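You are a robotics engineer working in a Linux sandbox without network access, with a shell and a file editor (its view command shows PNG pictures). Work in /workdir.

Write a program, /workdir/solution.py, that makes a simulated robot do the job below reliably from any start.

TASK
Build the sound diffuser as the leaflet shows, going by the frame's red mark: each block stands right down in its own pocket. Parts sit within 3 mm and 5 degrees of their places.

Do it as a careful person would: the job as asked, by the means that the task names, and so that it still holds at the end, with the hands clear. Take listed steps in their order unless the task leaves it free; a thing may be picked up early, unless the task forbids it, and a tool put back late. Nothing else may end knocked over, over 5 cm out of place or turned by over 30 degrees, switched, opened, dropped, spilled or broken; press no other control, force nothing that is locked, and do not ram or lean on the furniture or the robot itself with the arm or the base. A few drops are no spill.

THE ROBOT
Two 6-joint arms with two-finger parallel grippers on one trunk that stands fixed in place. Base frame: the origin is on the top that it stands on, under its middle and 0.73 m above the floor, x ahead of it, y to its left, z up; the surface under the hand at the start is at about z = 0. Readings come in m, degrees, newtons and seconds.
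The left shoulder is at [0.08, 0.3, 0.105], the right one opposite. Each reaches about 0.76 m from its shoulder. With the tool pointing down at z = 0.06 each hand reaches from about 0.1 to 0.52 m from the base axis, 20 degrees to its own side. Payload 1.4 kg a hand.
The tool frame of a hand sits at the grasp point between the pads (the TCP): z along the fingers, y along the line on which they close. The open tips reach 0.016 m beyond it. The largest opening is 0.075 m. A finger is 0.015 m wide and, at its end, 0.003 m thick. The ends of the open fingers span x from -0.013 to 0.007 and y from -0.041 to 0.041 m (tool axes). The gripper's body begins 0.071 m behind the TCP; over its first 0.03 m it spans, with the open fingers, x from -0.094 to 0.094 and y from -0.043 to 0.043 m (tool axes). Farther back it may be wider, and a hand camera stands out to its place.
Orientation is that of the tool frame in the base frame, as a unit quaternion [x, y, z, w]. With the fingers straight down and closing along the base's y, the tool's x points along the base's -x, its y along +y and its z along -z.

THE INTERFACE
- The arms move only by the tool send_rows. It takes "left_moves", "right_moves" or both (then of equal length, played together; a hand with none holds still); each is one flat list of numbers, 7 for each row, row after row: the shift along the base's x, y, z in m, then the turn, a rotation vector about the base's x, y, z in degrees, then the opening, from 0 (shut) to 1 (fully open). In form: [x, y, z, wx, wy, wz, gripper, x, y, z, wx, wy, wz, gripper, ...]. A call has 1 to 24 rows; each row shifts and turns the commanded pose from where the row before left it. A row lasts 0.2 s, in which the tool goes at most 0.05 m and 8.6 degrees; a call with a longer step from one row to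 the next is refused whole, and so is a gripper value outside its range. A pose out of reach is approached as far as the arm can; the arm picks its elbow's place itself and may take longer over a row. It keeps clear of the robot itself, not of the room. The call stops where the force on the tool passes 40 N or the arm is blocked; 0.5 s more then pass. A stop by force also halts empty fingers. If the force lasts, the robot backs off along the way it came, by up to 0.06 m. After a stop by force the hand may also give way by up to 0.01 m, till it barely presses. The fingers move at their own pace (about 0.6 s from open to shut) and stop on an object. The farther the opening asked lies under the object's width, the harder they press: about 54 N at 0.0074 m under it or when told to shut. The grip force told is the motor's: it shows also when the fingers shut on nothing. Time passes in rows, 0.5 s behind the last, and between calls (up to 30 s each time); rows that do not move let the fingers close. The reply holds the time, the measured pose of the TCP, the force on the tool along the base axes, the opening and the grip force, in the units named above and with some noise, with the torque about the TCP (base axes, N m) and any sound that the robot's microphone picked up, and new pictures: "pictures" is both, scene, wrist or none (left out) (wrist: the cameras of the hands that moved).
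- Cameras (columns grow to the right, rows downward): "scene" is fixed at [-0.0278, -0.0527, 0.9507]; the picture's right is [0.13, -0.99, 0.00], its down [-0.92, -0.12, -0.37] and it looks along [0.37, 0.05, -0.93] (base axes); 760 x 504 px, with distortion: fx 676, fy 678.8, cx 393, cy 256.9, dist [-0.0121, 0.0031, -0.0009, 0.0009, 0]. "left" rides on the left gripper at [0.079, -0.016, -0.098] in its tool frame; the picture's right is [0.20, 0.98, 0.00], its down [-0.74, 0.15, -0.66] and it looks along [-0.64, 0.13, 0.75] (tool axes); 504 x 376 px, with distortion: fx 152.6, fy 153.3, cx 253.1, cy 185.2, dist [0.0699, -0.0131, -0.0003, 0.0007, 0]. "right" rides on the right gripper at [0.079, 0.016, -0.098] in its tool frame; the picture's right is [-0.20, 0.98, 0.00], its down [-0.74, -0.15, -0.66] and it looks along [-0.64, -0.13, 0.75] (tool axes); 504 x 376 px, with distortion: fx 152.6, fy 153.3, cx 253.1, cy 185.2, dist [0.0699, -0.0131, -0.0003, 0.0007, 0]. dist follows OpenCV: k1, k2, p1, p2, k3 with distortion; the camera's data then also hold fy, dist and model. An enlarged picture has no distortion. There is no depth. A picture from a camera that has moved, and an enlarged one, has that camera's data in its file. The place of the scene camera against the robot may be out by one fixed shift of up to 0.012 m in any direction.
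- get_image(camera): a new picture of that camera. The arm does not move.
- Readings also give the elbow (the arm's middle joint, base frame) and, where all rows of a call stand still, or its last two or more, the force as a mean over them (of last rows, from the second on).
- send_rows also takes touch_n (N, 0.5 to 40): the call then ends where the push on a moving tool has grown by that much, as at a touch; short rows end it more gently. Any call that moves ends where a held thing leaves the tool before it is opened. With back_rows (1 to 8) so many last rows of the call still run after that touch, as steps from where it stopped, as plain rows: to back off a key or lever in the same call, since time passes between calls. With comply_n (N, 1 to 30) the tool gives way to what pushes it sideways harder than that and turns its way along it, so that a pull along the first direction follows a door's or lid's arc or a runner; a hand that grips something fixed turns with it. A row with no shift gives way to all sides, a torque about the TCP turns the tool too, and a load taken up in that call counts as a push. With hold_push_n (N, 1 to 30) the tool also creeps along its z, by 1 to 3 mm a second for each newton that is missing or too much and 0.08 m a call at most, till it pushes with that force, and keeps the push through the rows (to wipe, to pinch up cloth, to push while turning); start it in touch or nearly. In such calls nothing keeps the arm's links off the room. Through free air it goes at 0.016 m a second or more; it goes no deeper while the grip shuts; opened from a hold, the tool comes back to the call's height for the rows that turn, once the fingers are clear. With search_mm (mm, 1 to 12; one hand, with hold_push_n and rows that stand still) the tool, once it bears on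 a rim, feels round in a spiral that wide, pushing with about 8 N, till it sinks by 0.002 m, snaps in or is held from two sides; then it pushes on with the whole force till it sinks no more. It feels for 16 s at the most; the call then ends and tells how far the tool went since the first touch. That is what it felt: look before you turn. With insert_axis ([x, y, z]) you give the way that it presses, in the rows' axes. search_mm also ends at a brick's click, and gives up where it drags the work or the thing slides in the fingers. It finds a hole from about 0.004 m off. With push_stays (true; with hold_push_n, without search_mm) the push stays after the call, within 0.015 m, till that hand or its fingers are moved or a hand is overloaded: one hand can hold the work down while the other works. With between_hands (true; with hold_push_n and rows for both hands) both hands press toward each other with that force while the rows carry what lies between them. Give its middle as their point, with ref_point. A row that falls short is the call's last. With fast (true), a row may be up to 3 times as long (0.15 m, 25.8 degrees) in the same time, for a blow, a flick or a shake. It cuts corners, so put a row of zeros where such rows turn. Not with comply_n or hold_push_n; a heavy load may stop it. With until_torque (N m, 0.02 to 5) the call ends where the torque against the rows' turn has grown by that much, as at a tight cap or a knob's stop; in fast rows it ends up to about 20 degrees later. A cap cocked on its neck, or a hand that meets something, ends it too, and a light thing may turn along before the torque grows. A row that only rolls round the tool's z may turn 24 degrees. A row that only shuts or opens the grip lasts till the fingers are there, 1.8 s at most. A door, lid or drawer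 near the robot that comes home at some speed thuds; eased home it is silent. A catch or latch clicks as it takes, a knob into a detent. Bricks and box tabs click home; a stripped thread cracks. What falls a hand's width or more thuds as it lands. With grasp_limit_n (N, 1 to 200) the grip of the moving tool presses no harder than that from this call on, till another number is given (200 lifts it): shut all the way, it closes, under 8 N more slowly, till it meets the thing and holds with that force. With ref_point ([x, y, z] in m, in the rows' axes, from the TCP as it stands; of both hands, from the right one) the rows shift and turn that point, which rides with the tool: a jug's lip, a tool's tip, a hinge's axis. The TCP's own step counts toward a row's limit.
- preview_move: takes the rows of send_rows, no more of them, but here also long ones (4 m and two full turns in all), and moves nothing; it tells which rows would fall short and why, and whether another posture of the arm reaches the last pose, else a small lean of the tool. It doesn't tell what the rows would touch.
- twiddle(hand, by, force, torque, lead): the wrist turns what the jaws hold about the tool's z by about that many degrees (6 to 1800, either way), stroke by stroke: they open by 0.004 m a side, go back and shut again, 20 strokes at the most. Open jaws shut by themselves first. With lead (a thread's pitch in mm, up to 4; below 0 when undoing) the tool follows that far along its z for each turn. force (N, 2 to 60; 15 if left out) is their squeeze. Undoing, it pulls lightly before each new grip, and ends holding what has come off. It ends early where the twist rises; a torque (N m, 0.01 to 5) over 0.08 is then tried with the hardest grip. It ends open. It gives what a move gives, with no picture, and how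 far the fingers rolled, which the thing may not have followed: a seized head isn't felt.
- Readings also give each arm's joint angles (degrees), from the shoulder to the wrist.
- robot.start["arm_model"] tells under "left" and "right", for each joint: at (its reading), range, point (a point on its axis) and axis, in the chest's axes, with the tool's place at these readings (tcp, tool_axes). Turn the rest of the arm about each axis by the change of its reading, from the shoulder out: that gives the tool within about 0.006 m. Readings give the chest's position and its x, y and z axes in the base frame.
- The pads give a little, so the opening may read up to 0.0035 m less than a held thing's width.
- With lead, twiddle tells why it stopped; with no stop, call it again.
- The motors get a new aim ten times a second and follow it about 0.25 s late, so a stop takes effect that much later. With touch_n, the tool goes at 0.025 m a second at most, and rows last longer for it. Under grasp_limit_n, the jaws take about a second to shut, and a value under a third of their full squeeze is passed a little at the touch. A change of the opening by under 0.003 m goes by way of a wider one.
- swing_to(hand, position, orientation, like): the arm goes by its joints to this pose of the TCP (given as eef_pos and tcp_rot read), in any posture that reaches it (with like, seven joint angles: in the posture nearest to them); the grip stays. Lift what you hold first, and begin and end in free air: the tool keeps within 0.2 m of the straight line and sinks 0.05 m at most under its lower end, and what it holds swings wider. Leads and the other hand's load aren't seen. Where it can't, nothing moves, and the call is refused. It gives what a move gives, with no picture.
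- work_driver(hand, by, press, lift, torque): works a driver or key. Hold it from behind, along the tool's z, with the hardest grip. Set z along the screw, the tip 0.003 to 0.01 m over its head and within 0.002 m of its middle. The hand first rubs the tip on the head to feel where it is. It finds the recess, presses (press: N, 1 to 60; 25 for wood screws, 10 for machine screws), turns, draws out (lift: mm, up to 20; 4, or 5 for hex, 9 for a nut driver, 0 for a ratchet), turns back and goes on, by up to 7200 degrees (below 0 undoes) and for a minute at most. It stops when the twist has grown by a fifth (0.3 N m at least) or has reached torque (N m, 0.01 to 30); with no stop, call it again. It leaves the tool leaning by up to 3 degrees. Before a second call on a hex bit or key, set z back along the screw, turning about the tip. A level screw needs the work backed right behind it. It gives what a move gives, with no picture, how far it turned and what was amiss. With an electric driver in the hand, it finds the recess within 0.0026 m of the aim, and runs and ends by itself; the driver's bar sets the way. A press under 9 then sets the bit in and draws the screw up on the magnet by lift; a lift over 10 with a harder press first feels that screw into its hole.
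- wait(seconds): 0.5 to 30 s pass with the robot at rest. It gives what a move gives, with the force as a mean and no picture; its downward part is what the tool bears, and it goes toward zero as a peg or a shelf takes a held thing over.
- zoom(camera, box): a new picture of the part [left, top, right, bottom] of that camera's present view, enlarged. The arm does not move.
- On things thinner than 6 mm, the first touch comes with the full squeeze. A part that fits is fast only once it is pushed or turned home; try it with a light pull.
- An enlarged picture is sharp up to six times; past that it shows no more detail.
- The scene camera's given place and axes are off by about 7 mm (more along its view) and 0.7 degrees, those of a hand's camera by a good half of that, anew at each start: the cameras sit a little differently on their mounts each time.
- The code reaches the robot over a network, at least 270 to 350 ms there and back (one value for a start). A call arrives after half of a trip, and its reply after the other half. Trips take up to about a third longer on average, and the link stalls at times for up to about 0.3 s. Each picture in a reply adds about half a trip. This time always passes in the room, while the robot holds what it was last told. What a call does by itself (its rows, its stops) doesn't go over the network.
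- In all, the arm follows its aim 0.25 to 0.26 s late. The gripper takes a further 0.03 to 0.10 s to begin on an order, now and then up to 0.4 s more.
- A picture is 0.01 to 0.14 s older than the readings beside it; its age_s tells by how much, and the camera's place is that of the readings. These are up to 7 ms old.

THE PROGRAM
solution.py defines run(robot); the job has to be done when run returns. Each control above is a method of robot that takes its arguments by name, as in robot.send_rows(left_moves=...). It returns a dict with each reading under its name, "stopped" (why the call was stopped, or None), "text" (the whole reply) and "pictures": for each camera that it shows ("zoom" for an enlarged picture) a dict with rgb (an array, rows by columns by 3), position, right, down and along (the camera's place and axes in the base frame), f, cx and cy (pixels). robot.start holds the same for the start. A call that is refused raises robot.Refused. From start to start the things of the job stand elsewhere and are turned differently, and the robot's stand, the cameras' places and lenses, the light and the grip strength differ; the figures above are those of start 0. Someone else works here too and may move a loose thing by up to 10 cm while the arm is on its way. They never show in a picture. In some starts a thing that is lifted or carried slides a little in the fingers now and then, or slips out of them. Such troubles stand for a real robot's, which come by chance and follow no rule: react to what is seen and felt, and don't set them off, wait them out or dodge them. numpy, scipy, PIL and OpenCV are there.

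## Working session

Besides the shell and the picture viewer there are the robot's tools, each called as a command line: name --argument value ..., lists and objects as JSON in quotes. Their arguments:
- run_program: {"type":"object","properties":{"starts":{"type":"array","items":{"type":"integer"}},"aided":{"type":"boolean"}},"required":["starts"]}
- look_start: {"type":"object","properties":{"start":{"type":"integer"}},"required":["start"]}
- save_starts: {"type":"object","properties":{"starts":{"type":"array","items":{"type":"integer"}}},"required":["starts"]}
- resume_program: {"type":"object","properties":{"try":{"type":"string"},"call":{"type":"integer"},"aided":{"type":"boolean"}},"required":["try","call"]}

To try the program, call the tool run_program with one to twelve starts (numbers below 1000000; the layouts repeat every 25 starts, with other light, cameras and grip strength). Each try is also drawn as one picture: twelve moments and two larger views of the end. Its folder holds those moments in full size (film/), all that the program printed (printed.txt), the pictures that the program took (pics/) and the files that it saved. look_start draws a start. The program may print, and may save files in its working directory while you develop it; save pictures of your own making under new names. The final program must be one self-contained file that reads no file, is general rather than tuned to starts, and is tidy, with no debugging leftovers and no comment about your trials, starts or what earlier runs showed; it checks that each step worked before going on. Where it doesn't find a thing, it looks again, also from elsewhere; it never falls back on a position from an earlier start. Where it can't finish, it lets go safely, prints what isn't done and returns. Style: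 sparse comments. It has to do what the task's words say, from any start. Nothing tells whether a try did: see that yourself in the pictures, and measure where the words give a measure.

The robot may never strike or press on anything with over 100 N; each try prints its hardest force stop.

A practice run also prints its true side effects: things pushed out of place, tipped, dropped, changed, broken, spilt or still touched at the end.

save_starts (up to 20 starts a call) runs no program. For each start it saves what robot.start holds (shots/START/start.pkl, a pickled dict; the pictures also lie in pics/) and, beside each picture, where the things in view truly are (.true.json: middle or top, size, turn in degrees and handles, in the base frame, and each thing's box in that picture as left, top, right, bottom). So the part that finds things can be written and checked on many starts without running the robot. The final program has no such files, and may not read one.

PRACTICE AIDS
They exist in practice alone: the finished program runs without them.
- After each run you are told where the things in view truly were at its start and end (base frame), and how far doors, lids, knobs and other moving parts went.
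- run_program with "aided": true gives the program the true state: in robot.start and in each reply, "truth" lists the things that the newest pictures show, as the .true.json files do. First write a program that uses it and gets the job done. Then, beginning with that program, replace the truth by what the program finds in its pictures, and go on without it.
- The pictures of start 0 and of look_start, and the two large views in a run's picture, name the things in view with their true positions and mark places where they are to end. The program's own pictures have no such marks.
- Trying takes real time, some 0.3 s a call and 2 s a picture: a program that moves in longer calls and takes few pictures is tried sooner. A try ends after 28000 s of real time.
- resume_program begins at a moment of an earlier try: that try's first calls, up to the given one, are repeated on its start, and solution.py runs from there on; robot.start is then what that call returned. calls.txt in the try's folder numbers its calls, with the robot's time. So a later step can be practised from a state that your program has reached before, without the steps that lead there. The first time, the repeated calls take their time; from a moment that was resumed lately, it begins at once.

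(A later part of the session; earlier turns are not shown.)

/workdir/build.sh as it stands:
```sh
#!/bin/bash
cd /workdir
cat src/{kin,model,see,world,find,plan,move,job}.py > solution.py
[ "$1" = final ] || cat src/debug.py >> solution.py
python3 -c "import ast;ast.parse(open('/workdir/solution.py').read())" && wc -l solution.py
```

```bash
cd /workdir && head -120 runs/037_start45017/log.txt | cut -c1-210; python3 mkresume.py 036_start44023 388 14
```

```text
SEARCH [0.28797592 0.00389901 0.06929393]
VIEW left [290.0, -1.0, 20.0]
  #2 t246 l 8   tcp [350.0, 12.0, 226.0] miss [-0.2, -0.5, -0.5] F [-0.3, 0.3, -0.5] gap 0.055 
  #3 look l f 345 drift [-0.2, 0.6, 0.0]
      see frame True 0.56/0.85 0.56/0.85 [0.3, -0.1, 1.7] [0.0, -0.0, -0.0]
VIEW left [290.0, -1.0, 20.0]
  #4 t250 l 7   tcp [298.0, -58.0, 260.0] miss [0.1, 0.6, 0.2] F [0.1, 0.5, -0.8] gap 0.055 
  #5 look l f 394 drift [-0.5, 0.3, 0.0]
      see frame True 0.65/0.85 0.65/0.85 [-0.3, -0.7, 1.4] [-0.2, 0.0, 0.0]
FOUND 15 faint [[289.0, 12.0, 40.0]] leaflets [[456.0, 454.0], [513.0, -70.0]]
VIEW left [289.0, 12.0, 40.0]
  #6 t254 l 7   tcp [439.0, 0.0, 217.0] miss [0.4, -1.3, 2.2] F [-0.2, 0.5, 0.9] gap 0.055 
  #7 look l f 311 drift [0.5, 1.1, 0.2]
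      see frame True 0.50/0.85 0.50/0.85 [0.3, 0.2, 1.4] [-0.0, 0.0, -0.1]
FOUND 15 faint [[289.0, 12.0, 41.0]] leaflets [[456.0, 454.0], [513.0, -70.0]]
  #8 t261 l 13   tcp [285.0, 363.0, 275.0] miss [-1.1, -0.4, 0.3] F [0.9, 0.5, 0.3] gap 0.055 
VIEW left [289.0, 12.0, 41.0]
  #10 t265 l 11   tcp [222.0, 70.0, 191.0] miss [1.8, 0.3, -0.2] F [-1.5, -0.1, -0.8] gap 0.055 
  #11 look l f 394 drift [-0.9, 0.1, 0.3]
      see frame True 0.69/0.77 0.69/0.77 [-0.1, -0.4, 0.4] [-0.3, -0.0, -0.0]
      see b1 True 0.89/0.93 [0.2, -0.0, -3.3] [1.2, 1.5, 2.2]
SEATED b1 False [0.7, 8.2, 5.2] [-0.4, -29.5]
FOUND 16 faint [] leaflets [[456.0, 454.0], [513.0, -70.0]]
PICK left b1 [289.0, 12.0, 39.0] lean 30 q [-55.0, 33.0, 77.0, 71.0, -0.0, 35.0] cost 2.2 cpu 11
  #14 t275 l 21   tcp [288.0, 8.0, 119.0] miss [-0.9, -0.0, -1.1] F [-1.4, 3.9, -1.2] gap 0.055 
  #15 look l f 312 drift [0.8, 0.7, 0.2]
      see frame True 0.66/0.92 0.69/0.91 [-0.3, 1.2, -0.5] [0.1, 0.2, -0.1]
SEATED b1 False [0.4, 7.2, 5.9] [-0.3, -29.2]
  #16 t277 l 3   tcp [289.0, 6.0, 90.0] miss [0.4, -1.8, -0.3] F [2.0, -2.2, 1.3] gap 0.055 
  #17 look l f 591 drift [0.6, 0.9, 0.2]
      see frame True 0.47/0.90 0.56/0.92 [0.1, -0.1, -0.3] [-0.0, -0.1, -0.0]
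SEATED b1 False [0.3, 7.3, 6.5] [-0.2, -29.3]
  #18 t280 l 3 {'touch_n': 12}  tcp [288.0, 8.0, 70.0] miss [0.1, 0.7, -0.9] F [-1.6, 1.5, -0.4] gap 0.055 
  #19 t281 l 2 {'touch_n': 12}  tcp [287.0, 7.0, 62.0] miss [-1.1, -0.8, 0.3] F [1.1, -0.1, 2.0] gap 0.055 
  #20 t283 l 3   tcp [287.0, 7.0, 61.0] miss [0.1, 0.5, -0.9] F [-0.4, 0.3, -0.6] gap 0.041 
PLACE (1, 3) q [-53.0, 41.0, 66.0, 48.0, 18.0, 32.0] cost 1.8
  #21 t286 l 14   tcp [332.0, -130.0, 88.0] miss [-1.2, -1.0, -2.2] F [-0.2, -0.8, -0.4] gap 0.041 foot [-1.23, -1.43, 34.87] tilt [0.1, -0.1] yaw 0.0
  #22 look l f 320 drift [0.5, 1.7, -0.3]
      see b1 True 0.81/0.87 [0.5, -1.1, 0.2] [1.0, 0.6, -0.5]
      see frame True 0.53/0.91 0.52/0.92 [0.9, 0.5, 1.8] [0.1, -0.2, 0.1]
    => foot [-1.18, -0.4, 34.0] tilt [0.6, -1.4] yaw -0.3 held [2.9, 0.4, 20.6]
  #23 t288 l 2 {'touch_n': 12}  tcp [331.0, -129.0, 85.0] miss [-1.6, -1.2, -0.2] F [3.4, -4.1, 1.0] gap 0.041 foot [-1.71, -0.99, 31.67] tilt [-0.0, -0.3] yaw -0.3
  #24 t290 l 2 {'touch_n': 12}  tcp [332.0, -128.0, 77.0] miss [-0.0, -0.3, 2.2] F [3.3, -4.6, 1.0] gap 0.041 foot [-0.19, -0.43, 24.16] tilt [0.2, 0.1] yaw 0.1
  #25 look l f 320 drift [0.4, 1.4, -1.1]
      see b1 True 0.83/0.85 [-0.0, 0.0, -0.0] [-0.0, 0.1, -0.2]
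      see frame True 0.52/0.88 0.31/0.88 [1.2, 0.7, 1.7] [0.1, -0.1, 0.1]
    => foot [-0.34, 0.82, 22.91] tilt [0.3, 0.0] yaw -0.1 held [2.8, 0.4, 20.7]
  #26 t292 l 2 {'touch_n': 12}  tcp [332.0, -129.0, 74.0] miss [-0.2, -1.9, 1.7] F [1.4, -1.7, 0.0] gap 0.041 foot [-0.21, -2.13, 20.73] tilt [0.0, 0.3] yaw 0.0
  #27 t293 l 2 {'touch_n': 12}  tcp [332.0, -127.0, 70.0] miss [-0.6, 0.2, -2.4] F [1.4, -1.1, 0.5] gap 0.041 foot [-0.73, 0.18, 16.59] tilt [0.2, 0.0] yaw -0.0
  #28 t294 l 2 {'touch_n': 12}  tcp [332.0, -127.0, 70.0] miss [-0.4, 0.5, -1.5] F [-0.6, 1.0, -0.7] gap 0.041 foot [-0.5, 0.52, 17.49] tilt [0.2, -0.1] yaw 0.1
  #29 t295 l 3 {'touch_n': 8} TOUCH tcp [333.0, -126.0, 66.0] miss [0.4, 1.5, 13.8] F [-0.9, 0.8, -1.1] gap 0.041 foot [0.44, 1.18, 12.86] tilt [-0.3, 0.1] yaw 0.2
  #30 look l f 344 drift [0.5, 1.5, -0.2]
      see b1 True 0.73/0.88 0.75/0.89 [0.0, -0.1, -0.1] [-0.1, 0.1, -0.2]
      see frame True 0.54/0.89 0.53/0.89 [0.2, -0.0, 1.2] [0.0, -0.2, 0.0]
    => foot [1.84, 3.17, 12.88] tilt [-0.2, 0.2] yaw 0.0 held [2.8, 0.4, 20.7]
  #31 t298 l 2   tcp [335.0, -127.0, 74.0] miss [0.7, -3.1, -0.6] F [-0.8, 1.9, -0.8] gap 0.041 foot [2.6, -0.04, 21.43] tilt [-0.3, 0.4] yaw -0.1
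  #32 t299 l 2 {'touch_n': 12}  tcp [333.0, -126.0, 71.0] miss [2.0, 1.9, -1.4] F [-4.0, 4.5, -2.2] gap 0.041 foot [0.87, 0.65, 17.67] tilt [0.0, 0.1] yaw 0.1
  #33 t300 l 2 {'touch_n': 12}  tcp [330.0, -129.0, 73.0] miss [-0.9, -0.4, 0.8] F [-1.8, 3.4, -2.0] gap 0.041 foot [-2.05, -1.71, 19.82] tilt [0.0, 0.1] yaw -0.0
  #34 t301 l 2 {'touch_n': 12}  tcp [331.0, -128.0, 73.0] miss [-0.4, 0.1, 1.0] F [-0.9, 0.9, -0.6] gap 0.041 foot [-1.41, -1.06, 20.0] tilt [-0.2, -0.1] yaw 0.1
  #35 t303 l 3 {'touch_n': 8}  tcp [332.0, -131.0, 56.0] miss [0.7, -2.6, 3.6] F [0.3, -0.2, -0.6] gap 0.041 foot [-0.49, -4.18, 2.65] tilt [-0.1, 0.4] yaw -0.5
  #36 look l f 342 drift [0.3, 1.6, -0.5]
      see b1 True 0.80/0.84 [-0.0, -0.0, 0.0] [-0.1, 0.0, -0.1]
      see frame True 0.60/0.88 0.47/0.88 [-0.6, -0.3, 1.1] [0.0, -0.1, -0.0]
    => foot [0.45, -2.42, 2.23] tilt [-0.1, 0.6] yaw -0.5 held [2.8, 0.4, 20.6]
  #37 t305 l 3   tcp [333.0, -131.0, 55.0] miss [-0.3, -1.2, 0.1] F [-0.2, 0.7, -0.3] gap 0.049 foot [0.13, -3.5, 2.3] tilt [-0.1, 0.4] yaw -0.5
  #38 t307 l 7   tcp [333.0, -130.0, 103.0] miss [0.1, 0.6, -1.8] F [-1.0, 0.7, -0.8] gap 0.049 
  #39 look l f 338 drift [0.6, 1.3, -0.6]
      see frame True 0.50/0.93 0.54/0.92 [0.0, 0.0, 0.6] [0.3, 0.2, -0.3]
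SEATED b1 True [0.1, 0.5, -0.1] [0.0, 0.0]
PICK right b2 [361.0, 88.0, 15.0] lean 20 q [52.0, 42.0, 66.0, 51.0, -13.0, -41.0] cost 3.8 cpu 14
  #42 t314 l 22   tcp [285.0, 361.0, 273.0] miss [-1.3, -2.8, -1.2] F [0.3, 0.3, 0.0] gap 0.049 
  #43 t319 r 21   tcp [359.0, 82.0, 91.0] miss [-1.5, 0.4, -4.5] F [4.0, 4.8, 2.2] gap 0.055 
  #44 look r f 338 drift [0.5, -2.1, -0.2]
      see b2 True 0.69/0.89 0.72/0.89 [-1.3, 3.2, 0.9] [0.4, 0.2, -0.1]
      see frame True 0.47/0.69 0.62/0.98 [0.2, -0.2, 0.5] [-0.1, -0.0, 0.1]
  #45 t321 r 3   tcp [362.0, 82.0, 67.0] miss [0.9, 1.0, 1.5] F [1.8, 1.8, 1.3] gap 0.055 
  #46 look r f 591 drift [0.6, -1.3, -0.6]
      see b2 True 0.65/0.89 0.71/0.88 [-1.2, 2.9, 0.7] [0.3, 0.1, -0.1]
      see frame None [0.0, 0.0, 0.0] [-0.0, 0.0, -0.0]
  #47 t323 r 3 {'touch_n': 12}  tcp [361.0, 83.0, 48.0] miss [0.7, 1.7, 2.6] F [1.2, 2.9, 2.4] gap 0.0549 
  #48 t325 r 2 {'touch_n': 12}  tcp [362.0, 83.0, 46.0] miss [1.7, 1.5, 10.5] F [-3.8, -4.1, 2.2] gap 0.0549 
  #49 t326 r 3   tcp [362.0, 84.0, 45.0] miss [-0.6, 0.4, -0.6] F [-0.4, -0.1, 2.5] gap 0.0405 
PLACE (2, 0) q [53.0, 15.0, 101.0, 41.0, -12.0, -39.0] cost 1.5
  #50 t329 r 13   tcp [287.0, -5.0, 95.0] miss [-2.4, -2.4, -7.0] F [2.6, 1.7, 0.5] gap 0.0405 foot [-2.21, -5.46, 31.07] tilt [0.9, 1.0] yaw 0.2
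  #51 look r f 368 drift [-0.2, -0.8, -0.9]
      see b2 True 0.80/0.87 [0.2, 1.5, 0.2] [0.9, 0.6, -0.5]
      see frame True 0.61/0.94 0.62/0.94 [-0.5, -0.3, 0.3] [-0.4, 0.1, -0.1]
    => foot [-2.97, -2.35, 30.74] tilt [1.5, -0.1] yaw -0.2 held [5.1, -0.2, 30.2]
  #52 t331 r 2 {'touch_n': 12}  tcp [287.0, -1.0, 96.0] miss [-0.5, 0.5, -0.4] F [0.3, -1.4, -1.0] gap 0.0405 foot [-0.61, 0.42, 31.66] tilt [0.2, 0.1] yaw -0.0
  #53 t333 r 2 {'touch_n': 12}  tcp [289.0, -0.0, 87.0] miss [0.9, 0.9, 1.4] F [1.8, 2.3, 0.1] gap 0.0405 foot [1.03, 1.27, 23.25] tilt [-0.2, -0.3] yaw -0.2
  #54 look r f 349 drift [0.2, -1.0, -0.9]
      see b2 True 0.78/0.89 [-0.0, 0.0, -0.0] [-0.0, -0.0, 0.0]
      see frame True 0.57/0.94 0.57/0.94 [-0.5, 0.1, 0.5] [-0.3, 0.1, -0.0]
    => foot [1.14, 0.18, 22.25] tilt [-0.1, -0.3] yaw -0.1 held [5.2, -0.2, 30.1]
  #55 t334 r 2 {'touch_n': 12}  tcp [288.0, -1.0, 83.0] miss [0.2, 0.7, 0.2] F [0.2, 0.1, -0.1] gap 0.0405 foot [0.28, 0.94, 19.16] tilt [-0.1, -0.3] yaw -0.1
  #56 t336 r 2 {'touch_n': 12}  tcp [287.0, -1.0, 83.0] miss [-0.5, -0.0, -0.4] F [1.1, -1.0, 0.0] gap 0.0405 foot [-0.28, -0.17, 18.62] tilt [-0.2, 0.1] yaw 0.2
  #57 t337 r 3 {'touch_n': 8}  tcp [289.0, 2.0, 72.0] miss [0.7, 3.3, 9.5] F [-0.7, 1.0, 4.6] gap 0.0405 foot [0.81, 4.52, 8.21] tilt [-0.2, -1.3] yaw 0.2
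  #58 t339 r 2 {'touch_n': 12}  tcp [288.0, 5.0, 70.0] miss [0.2, 5.8, 2.2] F [-3.5, -0.5, 1.7] gap 0.0405 foot [0.39, 7.09, 5.79] tilt [-0.2, -1.6] yaw 0.3
  #59 look r f 340 drift [0.6, -1.0, -0.9]
      see b2 True 0.26/0.48 0.76/0.90 [-0.0, -4.8, -0.4] [-20.3, 0.2, -0.2]
      see frame True 0.52/0.95 0.51/0.94 [-0.2, -1.6, 0.0] [-0.4, -0.2, -0.3]
      see b0 True 0.26/0.49 [-0.1, -0.0, 0.0] [-0.0, 0.0, 0.0]
    => foot [0.72, -2.4, 5.92] tilt [-0.2, 18.2] yaw 0.5 held [9.8, -0.1, 28.8]
!! Trouble in place the block does not go in
PRINT short block: the block does not go in
PLACE (2, 0) q [46.0, 2.0, 121.0, 19.0, -26.0, -40.0] cost 0
  #61 t342 r 8   tcp [286.0, -15.0, 88.0] miss [-1.9, -7.0, -13.6] F [0.7, 0.7, 0.1] gap 0.0405 foot [-2.66, -9.59, 25.37] tilt [0.9, 3.1] yaw -0.3
  #62 look r f 349 drift [0.6, -0.6, -0.7]
      see b2 True 0.76/0.89 [0.0, 0.4, -0.1] [-0.2, -0.0, -0.0]
      see frame True 0.57/0.91 0.58/0.91 [0.5, 0.1, 0.7] [-0.2, -0.1, -0.0]
      see b0 True 0.37/0.46 [0.0, -0.0, -0.1] [0.0, -0.0, 0.0]
    => foot [-2.72, -10.85, 23.87] tilt [0.9, 3.5] yaw -0.4 held [9.5, -0.2, 29.0]
  #63 t344 r 2 {'touch_n': 12}  tcp [288.0, -8.0, 86.0] miss [-0.1, -0.6, 1.3] F [-0.6, -0.3, -0.4] gap 0.0405 foot [-0.31, -0.42, 23.47] tilt [0.2, -0.2] yaw 0.2
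  #64 look r f 337 drift [0.1, -0.8, -1.1]
      see b2 True 0.78/0.91 [-0.0, 0.0, -0.0] [-0.0, 0.0, 0.0]
      see frame True 0.58/0.87 0.58/0.87 [0.1, -0.2, 0.5] [-0.1, 0.0, 0.1]
      see b0 True 0.37/0.56 [0.0, 0.0, -0.0] [0.0, -0.0, -0.0]
    => foot [-0.08, -0.87, 22.45] tilt [0.3, -0.0] yaw 0.2 held [9.5, -0.2, 29.0]
  #65 t346 r 2 {'touch_n': 12}  tcp [287.0, -8.0, 82.0] miss [-0.3, 0.4, 0.9] F [-0.2, 0.1, -0.5] gap 0.0405 foot [-0.17, 0.71, 19.86] tilt [-0.1, -0.3] yaw -0.0
  #66 t348 r 3 {'touch_n': 8}  tcp [287.0, -4.0, 68.0] miss [-1.0, 4.1, 7.0] F [-0.4, -0.4, 0.3] gap 0.0405 foot [-0.81, 5.15, 5.89] tilt [0.0, -1.2] yaw 0.2
2202 solution.py
```

resume_program --try "036_start44023" --call 388

```text
start 44023: the program ran to its end; ended at 889 s after 129 calls; force stops 0; side effects: none; picture: runs/038_start44023/film.png
truly, at the start (base frame, m): diffuser frame middle [0.278, -0.309, 0.016], turned -93.0 degrees; short block middle [0.069, -0.474, 0.015], turned -65.0 degrees; short block middle [0.16, -0.107, 0.015], turned -111.0 degrees; short block middle [0.375, -0.072, 0.015], turned -77.0 degrees; short block middle [0.328, -0.155, 0.015], turned -91.0 degrees; medium block middle [0.321, -0.464, 0.028], turned -100.0 degrees; medium block middle [0.188, -0.469, 0.028], turned -80.0 degrees; medium block middle [0.069, -0.095, 0.028], turned -35.0 degrees; medium block middle [0.244, -0.594, 0.028], turned -100.0 degrees; long block middle [0.408, -0.462, 0.04], turned -85.0 degrees; long block middle [0.246, -0.157, 0.04], turned -80.0 degrees; long block middle [0.212, -0.039, 0.04], turned -101.0 degrees; long block middle [0.311, -0.57, 0.04], turned -87.0 degrees; extra long block middle [0.45, -0.553, 0.053],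 turned -104.0 degrees; extra long block middle [0.172, -0.6, 0.053], turned -76.0 degrees; extra long block middle [0.396, -0.147, 0.053], turned 19.0 degrees
truly, at the end (base frame, m): diffuser frame middle [0.311, -0.312, 0.016], turned -87.0 degrees; short block middle [0.243, -0.339, 0.033], turned 3.0 degrees; short block middle [0.338, -0.381, 0.033], turned -177.0 degrees; short block middle [0.284, -0.243, 0.033], turned -87.0 degrees; short block middle [0.38, -0.285, 0.033], turned -87.0 degrees; medium block middle [0.289, -0.336, 0.046], turned -87.0 degrees; medium block middle [0.237, -0.245, 0.046], turned 3.0 degrees; medium block middle [0.333, -0.287, 0.046], turned -177.0 degrees; medium block middle [0.385, -0.378, 0.046], turned -87.0 degrees; long block middle [0.336, -0.335, 0.058], turned -87.0 degrees; long block middle [0.24, -0.292, 0.058], turned -87.0 degrees; long block middle [0.295, -0.383, 0.061], turned -177.0 degrees; long block middle [0.377, -0.238, 0.058], turned 3.0 degrees; extra long block middle [0.308, -0.502, 0.053], turned 110.0 degrees; extra long block middle [0.331, -0.241, 0.071], turned 3.0 degrees; extra long block middle [0.382, -0.332, 0.071], turned 3.0 degrees
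seated 15 calls 129 sim 889.1 real 277 cpu 17 troubles ['extra long block: the block is not made out in the han', 'extra long block: the frame was not where it had been', 'Blocks that are not in their pockets: extra long']
```

```bash
cd /workdir && grep -v "^      see" runs/038_start44023/log.txt | cut -c1-200 | head -130
```

```text
PLACE (3, 3) q [-35.0, -39.0, 136.0, 68.0, -5.0, -37.0] cost 0
  #3 t665 r 14   tcp [143.0, -366.0, 182.0] miss [-1.0, -0.1, -0.1] F [0.7, 0.8, -1.4] gap 0.0414 foot [-1.32, -0.59, 97.78] tilt [-4.5, 3.2] yaw -0.3
  #4 look r f 302 drift [-0.1, -0.3, -0.3]
!! Trouble in sight_load the block is not made out in the hand
PRINT extra long block: the block is not made out in the hand
PLACE [290.0, -495.0, 52.0] q [-40.0, -3.0, 118.0, 48.0, 1.0, -5.0] cost 0.0
  #6 t672 r 20   tcp [261.0, -469.0, 122.0] miss [1.7, 1.0, -1.5] F [0.9, -1.3, -0.5] gap 0.0414 
  #7 t675 r 6 {'touch_n': 7} TOUCH tcp [260.0, -468.0, 70.0] miss [-0.8, 0.7, 10.4] F [-0.6, 1.1, 0.2] gap 0.0414 
  #8 t677 r 3   tcp [262.0, -470.0, 70.0] miss [1.7, -2.0, 0.1] F [-0.4, 1.0, -0.4] gap 0.0554 
FORGET b15 [293.0, -496.0, 54.0]
  #9 t679 r 10   tcp [262.0, -471.0, 148.0] miss [0.2, -0.2, -1.9] F [0.0, -0.5, -1.0] gap 0.0554 
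SEARCH [ 0.29273852 -0.49556484  0.05376276]
VIEW right [290.0, -495.0, 20.0]
  #10 t684 r 22   tcp [252.0, -550.0, 179.0] miss [0.5, 0.2, 1.1] F [0.4, -0.3, 0.0] gap 0.0554 
  #11 look r f 366 drift [0.9, -1.3, 0.2]
VIEW right [270.0, -495.0, 20.0]
  #12 t688 r 7   tcp [322.0, -486.0, 198.0] miss [-0.2, 1.1, -0.9] F [-0.7, 1.2, -1.2] gap 0.0554 
  #13 look r f 417 drift [1.0, -1.1, 0.3]
FOUND 16 faint [] leaflets [[445.0, -270.0], [394.0, 205.0]]
PICK right b14 [292.0, -82.0, 53.0] lean 10 q [44.0, 9.0, 98.0, 62.0, -7.0, -50.0] cost 0.0 cpu 4
  #17 t699 r 35   tcp [290.0, -88.0, 163.0] miss [-2.3, 0.7, 1.4] F [0.1, 0.1, -0.2] gap 0.0554 
  #18 look r f 366 drift [-0.9, -1.1, -0.2]
  #19 t701 r 4   tcp [293.0, -87.0, 131.0] miss [0.5, 1.5, -0.4] F [1.1, 1.5, 1.6] gap 0.0554 
  #20 look r f 558 drift [-0.5, -1.4, -0.1]
  #21 t704 r 3 {'touch_n': 12}  tcp [292.0, -87.0, 112.0] miss [0.4, 1.7, 0.3] F [0.5, 1.8, 1.9] gap 0.0554 
  #22 t705 r 2 {'touch_n': 12}  tcp [292.0, -88.0, 101.0] miss [0.2, 0.3, -1.3] F [0.4, 0.7, 0.4] gap 0.0554 
  #23 t706 r 3   tcp [292.0, -88.0, 101.0] miss [0.0, 0.2, 0.1] F [0.6, 0.4, 0.0] gap 0.0414 
PLACE (3, 3) q [-27.0, -29.0, 125.0, 71.0, -2.0, -28.0] cost 0
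  #24 t712 r 25   tcp [168.0, -364.0, 204.0] miss [-1.8, 0.4, -0.8] F [0.3, 0.0, -1.1] gap 0.0414 foot [-2.29, 0.15, 86.7] tilt [-7.5, 3.5] yaw 0.1
  #25 look r f 314 drift [0.1, -0.2, -0.2]
FIND FRAME (array([ 0.26191019, -0.30429257,  0.00074182]),)
VIEW right [262.0, -304.0, 1.0]
  #27 t720 r 24   tcp [233.0, -360.0, 320.0] miss [-0.1, -1.0, -4.5] F [0.9, -0.2, -1.5] gap 0.0414 foot [14.25, -5.18, 225.52] tilt [-36.6, 13.9] yaw 7.4
  #28 look r f 372 drift [-0.2, -1.7, -0.1]
!! Trouble in sight_load the frame was not where it had been
PRINT extra long block: the frame was not where it had been
PLACE (2, 1) q [5.0, -14.0, 116.0, 74.0, -9.0, -92.0] cost 1.7
  #30 t724 r 9   tcp [244.0, -297.0, 217.0] miss [-0.0, 1.5, 4.5] F [0.7, -0.5, -1.1] gap 0.0414 foot [0.77, -0.7, 101.75] tilt [-14.8, 0.4] yaw -0.1
  #31 look r f 324 drift [-0.7, -1.1, -0.3]
    => foot [-1.29, -4.77, 102.46] tilt [-15.0, 0.3] yaw -0.3 held [1.5, -0.5, 48.8]
  #32 t728 r 3 {'touch_n': 12}  tcp [254.0, -294.0, 200.0] miss [0.1, 0.6, 0.0] F [-2.1, -0.6, -1.6] gap 0.0414 foot [-0.37, 0.64, 82.06] tilt [-9.2, -0.5] yaw 0.1
  #33 t729 r 3 {'touch_n': 12}  tcp [266.0, -293.0, 181.0] miss [1.0, 0.3, 0.3] F [0.5, 0.1, -0.5] gap 0.0414 foot [1.55, 0.64, 62.31] tilt [-3.8, -0.4] yaw 0.1
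  #34 t732 r 4 {'touch_n': 12}  tcp [271.0, -293.0, 153.0] miss [0.2, -0.2, 2.3] F [-1.9, 1.0, -2.3] gap 0.0414 foot [0.87, -0.2, 34.14] tilt [-0.4, 0.0] yaw -0.3
  #35 t733 r 2 {'touch_n': 12}  tcp [271.0, -292.0, 142.0] miss [0.4, 0.6, 0.5] F [0.2, -0.5, 0.2] gap 0.0414 foot [-0.2, 0.3, 22.59] tilt [0.3, 0.1] yaw -0.1
  #36 look r f 346 drift [-0.2, -1.0, -0.9]
    => foot [0.16, -1.12, 20.92] tilt [-0.0, 0.0] yaw -0.1 held [1.6, -0.5, 48.7]
  #37 t735 r 2 {'touch_n': 12}  tcp [271.0, -292.0, 138.0] miss [0.4, -0.1, 0.3] F [2.7, 0.7, -0.1] gap 0.0414 foot [-0.01, -0.19, 19.41] tilt [0.2, 0.1] yaw -0.1
  #38 t737 r 3 {'touch_n': 8}  tcp [271.0, -291.0, 118.0] miss [0.2, 0.9, 0.2] F [1.1, 0.8, 0.8] gap 0.0414 foot [0.24, 1.19, -0.76] tilt [-0.0, -0.2] yaw 0.4
  #39 look r f 349 drift [-0.5, -1.1, -0.2]
    => foot [-0.15, 0.66, -0.58] tilt [-0.3, -0.2] yaw 0.2 held [1.6, -0.5, 48.7]
  #40 t740 r 3   tcp [271.0, -291.0, 118.0] miss [0.2, 0.8, -0.2] F [0.2, 0.2, 0.2] gap 0.0494 foot [0.13, 1.42, -0.82] tilt [-0.3, -0.2] yaw 0.3
  #41 t742 r 7   tcp [272.0, -291.0, 168.0] miss [1.1, 0.6, -0.3] F [0.4, -0.4, 1.0] gap 0.0494 
  #42 look r f 392 drift [-0.7, -1.7, -0.1]
SEATED b14 True [-0.2, 0.3, -0.1] [0.1, -0.1]
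PICK right b12 [155.0, -595.0, 53.0] lean 10 q [-72.0, 7.0, 100.0, 59.0, 3.0, -0.0] cost 0.0 cpu 10
  #46 t752 r 32   tcp [155.0, -588.0, 162.0] miss [1.6, 1.8, -0.2] F [-0.3, 1.4, -1.1] gap 0.0554 
  #47 look r f 360 drift [1.1, -0.4, -0.1]
  #48 t754 r 4   tcp [153.0, -590.0, 132.0] miss [-0.8, -0.7, -0.3] F [1.5, -1.9, 1.1] gap 0.0554 
  #49 look r f 554 drift [0.9, -0.3, -0.5]
  #50 t756 r 3 {'touch_n': 12}  tcp [152.0, -589.0, 112.0] miss [-1.4, 0.6, 0.5] F [1.5, -1.0, 1.0] gap 0.0554 
  #51 t758 r 2 {'touch_n': 12}  tcp [154.0, -590.0, 104.0] miss [-0.0, -0.1, 2.2] F [-0.3, -0.7, 0.6] gap 0.0554 
  #52 t759 r 3   tcp [154.0, -590.0, 104.0] miss [0.1, 0.0, 0.0] F [0.0, -0.1, 0.4] gap 0.0414 
PLACE (1, 0) q [13.0, -3.0, 107.0, 62.0, 3.0, 7.0] cost 0
  #53 t765 r 25   tcp [300.0, -240.0, 236.0] miss [-0.8, -1.5, -2.8] F [0.3, 1.1, 1.2] gap 0.0414 foot [-2.16, -0.25, 115.28] tilt [-4.2, -1.2] yaw -0.5
  #54 look r f 317 drift [-0.3, 0.6, -0.1]
    => foot [-2.5, -0.68, 114.58] tilt [-4.0, -1.3] yaw -1.0 held [4.0, -0.1, 51.8]
  #55 t767 r 2 {'touch_n': 12}  tcp [302.0, -238.0, 236.0] miss [-0.6, -0.0, 2.2] F [-2.3, -0.4, -2.3] gap 0.0414 foot [-0.02, 0.82, 114.13] tilt [-4.3, -1.1] yaw 0.0
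  #56 t769 r 4 {'touch_n': 12}  tcp [310.0, -236.0, 204.0] miss [0.4, 0.7, -0.5] F [1.1, 0.9, 0.0] gap 0.0414 foot [0.62, 0.3, 81.49] tilt [-0.1, 0.2] yaw 0.1
  #57 t771 r 3 {'touch_n': 12}  tcp [310.0, -236.0, 182.0] miss [0.4, 0.6, -1.9] F [1.0, 0.3, -0.2] gap 0.0414 foot [-0.22, -0.09, 60.2] tilt [0.3, 0.4] yaw 0.0
  #58 t773 r 3 {'touch_n': 12}  tcp [310.0, -238.0, 155.0] miss [0.3, -1.0, 0.3] F [1.4, -0.6, -0.2] gap 0.0414 foot [-0.35, -0.57, 32.33] tilt [0.3, -0.2] yaw -0.2
  #59 t774 r 2 {'touch_n': 12}  tcp [309.0, -237.0, 144.0] miss [-0.3, -0.7, -0.2] F [0.5, 0.4, -1.1] gap 0.0414 foot [-0.34, -0.35, 21.75] tilt [-0.0, -0.1] yaw 0.2
  #60 look r f 346 drift [-0.2, 0.1, -0.2]
    => foot [-0.99, -0.49, 21.6] tilt [-0.1, -0.3] yaw 0.3 held [4.0, 0.0, 51.6]
  #61 t776 r 2 {'touch_n': 12}  tcp [310.0, -237.0, 142.0] miss [0.1, -0.5, 1.1] F [2.1, 0.9, -0.5] gap 0.0414 foot [0.67, -0.4, 20.0] tilt [-0.3, -0.0] yaw -0.1
  #62 t778 r 2 {'touch_n': 12}  tcp [309.0, -236.0, 140.0] miss [-0.5, 0.4, -0.7] F [-1.2, -0.6, -1.2] gap 0.0414 foot [-0.5, 0.19, 18.26] tilt [0.0, 0.1] yaw -0.1
  #63 t779 r 3 {'touch_n': 8}  tcp [311.0, -236.0, 121.0] miss [1.3, 0.2, 0.3] F [1.3, 1.6, 1.8] gap 0.0414 foot [1.66, 0.13, -0.77] tilt [-0.2, -0.0] yaw -0.0
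  #64 look r f 347 drift [-0.3, 0.4, -0.1]
    => foot [0.9, 0.35, -0.52] tilt [0.0, -0.0] yaw 0.4 held [4.0, 0.0, 51.6]
  #65 t782 r 3   tcp [311.0, -236.0, 122.0] miss [0.4, 0.1, 0.7] F [0.4, -0.1, 0.0] gap 0.0494 foot [1.56, 0.64, 0.13] tilt [-0.1, -0.1] yaw 0.4
  #66 t784 r 7   tcp [310.0, -236.0, 172.0] miss [-0.8, 0.1, 0.2] F [-1.3, -0.7, 0.7] gap 0.0494 
  #67 look r f 400 drift [0.0, -0.2, -0.1]
SEATED b12 True [0.5, 0.2, 0.0] [0.1, 0.0]
PICK right b13 [90.0, 3.0, 53.0] lean 10 q [84.0, 6.0, 101.0, 58.0, -0.0, -4.0] cost 0.0 cpu 12
  #70 t790 r 16   tcp [89.0, -3.0, 163.0] miss [0.3, -0.3, 0.7] F [-1.1, -1.0, 0.1] gap 0.0554 
  #71 look r f 367 drift [-0.7, -0.9, -0.1]
  #72 t792 r 4   tcp [90.0, 0.0, 131.0] miss [0.7, 2.6, -0.6] F [0.3, 1.0, 0.3] gap 0.0554 
  #73 look r f 566 drift [-0.7, -0.9, 0.4]
  #74 t794 r 3 {'touch_n': 12}  tcp [89.0, -2.0, 111.0] miss [0.3, 0.5, -0.7] F [-0.6, 2.0, 1.7] gap 0.0554 
  #75 t795 r 2 {'touch_n': 12}  tcp [90.0, -2.0, 103.0] miss [0.6, 0.1, 1.3] F [-0.3, 3.3, 2.0] gap 0.0554 
  #76 t797 r 3   tcp [90.0, -3.0, 103.0] miss [0.1, -0.3, -0.7] F [-0.2, -0.3, 0.1] gap 0.0414 
PLACE (0, 2) q [-5.0, 7.0, 97.0, 63.0, 0.0, -11.0] cost 0
  #78 t804 r 29   tcp [357.0, -327.0, 216.0] miss [-0.1, 0.5, -1.1] F [-0.8, 0.0, -1.0] gap 0.0414 foot [0.12, -0.35, 95.59] tilt [-1.6, 0.4] yaw -0.1
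  #79 look r f 327 drift [-0.4, -0.0, -0.1]
    => foot [0.88, 0.78, 96.72] tilt [-1.5, 0.3] yaw -0.6 held [1.6, -0.4, 50.8]
  #80 t807 r 3 {'touch_n': 12}  tcp [358.0, -327.0, 202.0] miss [-0.4, 0.4, -0.9] F [0.5, 0.6, -0.5] gap 0.0414 foot [-0.69, 0.55, 81.2] tilt [0.1, -0.0] yaw -0.1
  #81 t808 r 3 {'touch_n': 12}  tcp [358.0, -327.0, 182.0] miss [-0.3, -0.1, -0.9] F [1.7, 0.4, 0.5] gap 0.0414 foot [-1.17, -0.0, 61.17] tilt [0.5, -0.0] yaw -0.1
  #82 t810 r 3 {'touch_n': 12}  tcp [359.0, -327.0, 154.0] miss [0.1, 0.6, 0.7] F [0.7, -1.0, 0.8] gap 0.0414 foot [-0.12, 0.91, 32.74] tilt [0.1, -0.1] yaw 0.1
  #83 t812 r 2 {'touch_n': 12}  tcp [359.0, -327.0, 144.0] miss [0.5, -0.1, 0.8] F [2.9, -0.6, 0.5] gap 0.0414 foot [1.29, -0.5, 22.68] tilt [-0.4, 0.2] yaw 0.1
  #84 look r f 344 drift [-0.3, -0.4, -0.4]
    => foot [0.06, -0.75, 22.07] tilt [-0.2, 0.1] yaw -0.0 held [1.6, -0.4, 50.8]
  #85 t814 r 2 {'touch_n': 12}  tcp [358.0, -328.0, 141.0] miss [-0.7, -0.8, 0.9] F [2.8, 0.6, 0.8] gap 0.0414 foot [-0.49, -0.58, 19.9] tilt [-0.1, -0.1] yaw -0.3
  #86 t815 r 3 {'touch_n': 8}  tcp [359.0, -327.0, 121.0] miss [0.3, -0.1, 0.9] F [0.2, 0.0, 0.0] gap 0.0414 foot [0.55, 0.27, -0.08] tilt [-0.1, -0.2] yaw 0.2
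  #87 look r f 355 drift [-0.4, 0.1, 0.2]
    => foot [0.11, -0.29, 0.08] tilt [-0.1, -0.1] yaw 0.1 held [1.6, -0.3, 50.9]
  #88 t818 r 3   tcp [359.0, -328.0, 121.0] miss [0.6, 0.2, -0.3] F [-0.5, -0.4, -2.1] gap 0.0494 foot [0.72, 0.1, -0.21] tilt [-0.2, -0.2] yaw 0.2
  #89 t820 r 7   tcp [360.0, -328.0, 171.0] miss [0.6, -0.7, -0.1] F [-1.6, 1.0, -0.4] gap 0.0494 
  #90 look r f 394 drift [-0.5, 0.3, -0.0]
SEATED b13 True [0.4, 0.1, 0.0] [0.0, -0.0]
DETOUR [('b15', [303.0, -502.0, 21.0])]
   detour b15
PICK right b15 [303.0, -502.0, 21.0] lean 100 q [-40.0, 11.0, 111.0, 43.0, 2.0, -4.0] cost 0.0 cpu 14
  #93 t825 r 11   tcp [300.0, -498.0, 95.0] miss [1.4, 0.1, 1.5] F [1.3, -0.3, -0.2] gap 0.0554 
  #94 look r f 334 drift [0.4, 0.0, -0.2]
  #95 t827 r 4   tcp [297.0, -498.0, 64.0] miss [-1.2, 0.5, 1.0] F [0.9, 0.4, 0.8] gap 0.0554 
  #96 look r f 754 drift [0.3, -0.1, -0.1]
  #97 t829 r 3 {'touch_n': 12}  tcp [298.0, -499.0, 43.0] miss [-0.3, -0.0, -0.2] F [0.2, 0.9, 0.1] gap 0.0554 
  #98 t830 r 2 {'touch_n': 12}  tcp [298.0, -499.0, 33.0] miss [-0.2, -0.3, 0.4] F [0.9, 0.0, 0.9] gap 0.0554 
  #99 t832 r 3   tcp [298.0, -499.0, 33.0] miss [0.5, 0.2, -0.3] F [1.0, -0.7, 1.5] gap 0.0416 
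PLACE [290.0, -115.0, 21.0] q [39.0, 7.0, 116.0, 42.0, 0.0, -4.0] cost 0.0
  #101 t840 r 32   tcp [284.0, -119.0, 56.0] miss [-1.3, -0.0, -1.3] F [-0.1, 0.8, -0.4] gap 0.0416 
  #102 look r f 373 drift [-0.6, -0.5, -0.3]
    =>  held [-2.9, -0.3, 13.1]
  #103 t842 r 2 {'touch_n': 12}  tcp [286.0, -117.0, 52.0] miss [0.4, 1.0, 0.8] F [0.2, 0.3, -0.1] gap 0.0416 
  #104 t843 r 2 {'touch_n': 12}  tcp [287.0, -119.0, 40.0] miss [1.1, -0.5, -1.0] F [-2.0, -1.1, -1.5] gap 0.0416 
  #105 t845 r 2 {'touch_n': 7} TOUCH tcp [285.0, -118.0, 34.0] miss [-0.5, 0.0, 4.4] F [-0.6, -0.3, 0.2] gap 0.0416 
  #106 t846 r 3   tcp [285.0, -119.0, 34.0] miss [0.2, -0.4, -0.1] F [-0.8, -0.1, -0.9] gap 0.0496 
  #107 t848 r 7   tcp [286.0, -119.0, 81.0] miss [0.5, 0.1, -2.7] F [-0.3, -0.3, -0.6] gap 0.0496 
  #108 look r f 331 drift [-0.6, -0.3, 0.2]
DETOUR [('b15', [289.0, -116.0, 21.0])]
   detour b15
```

View /workdir/runs/038_start44023/film.png

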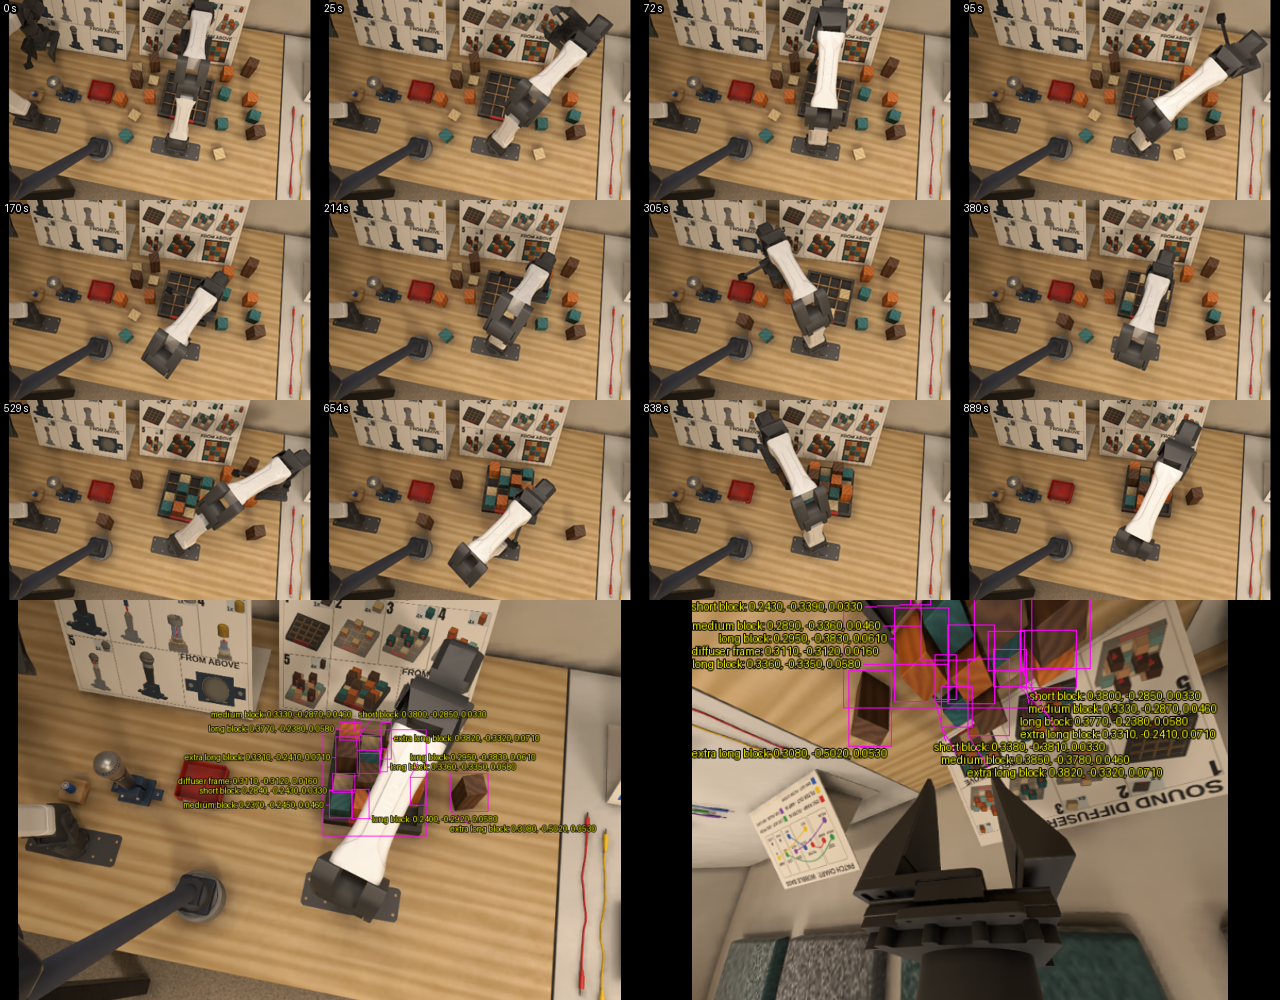

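```bash
cd /workdir && sed -n 130,175p runs/038_start44023/log.txt >/dev/null; ./build.sh && cp -r src src_039 && grep -c "_SNAP" solution.py; df -h /workdir | tail -1
```

```text
2202 solution.py
0
/dev/vda        252G   14G   69G  17% /
```

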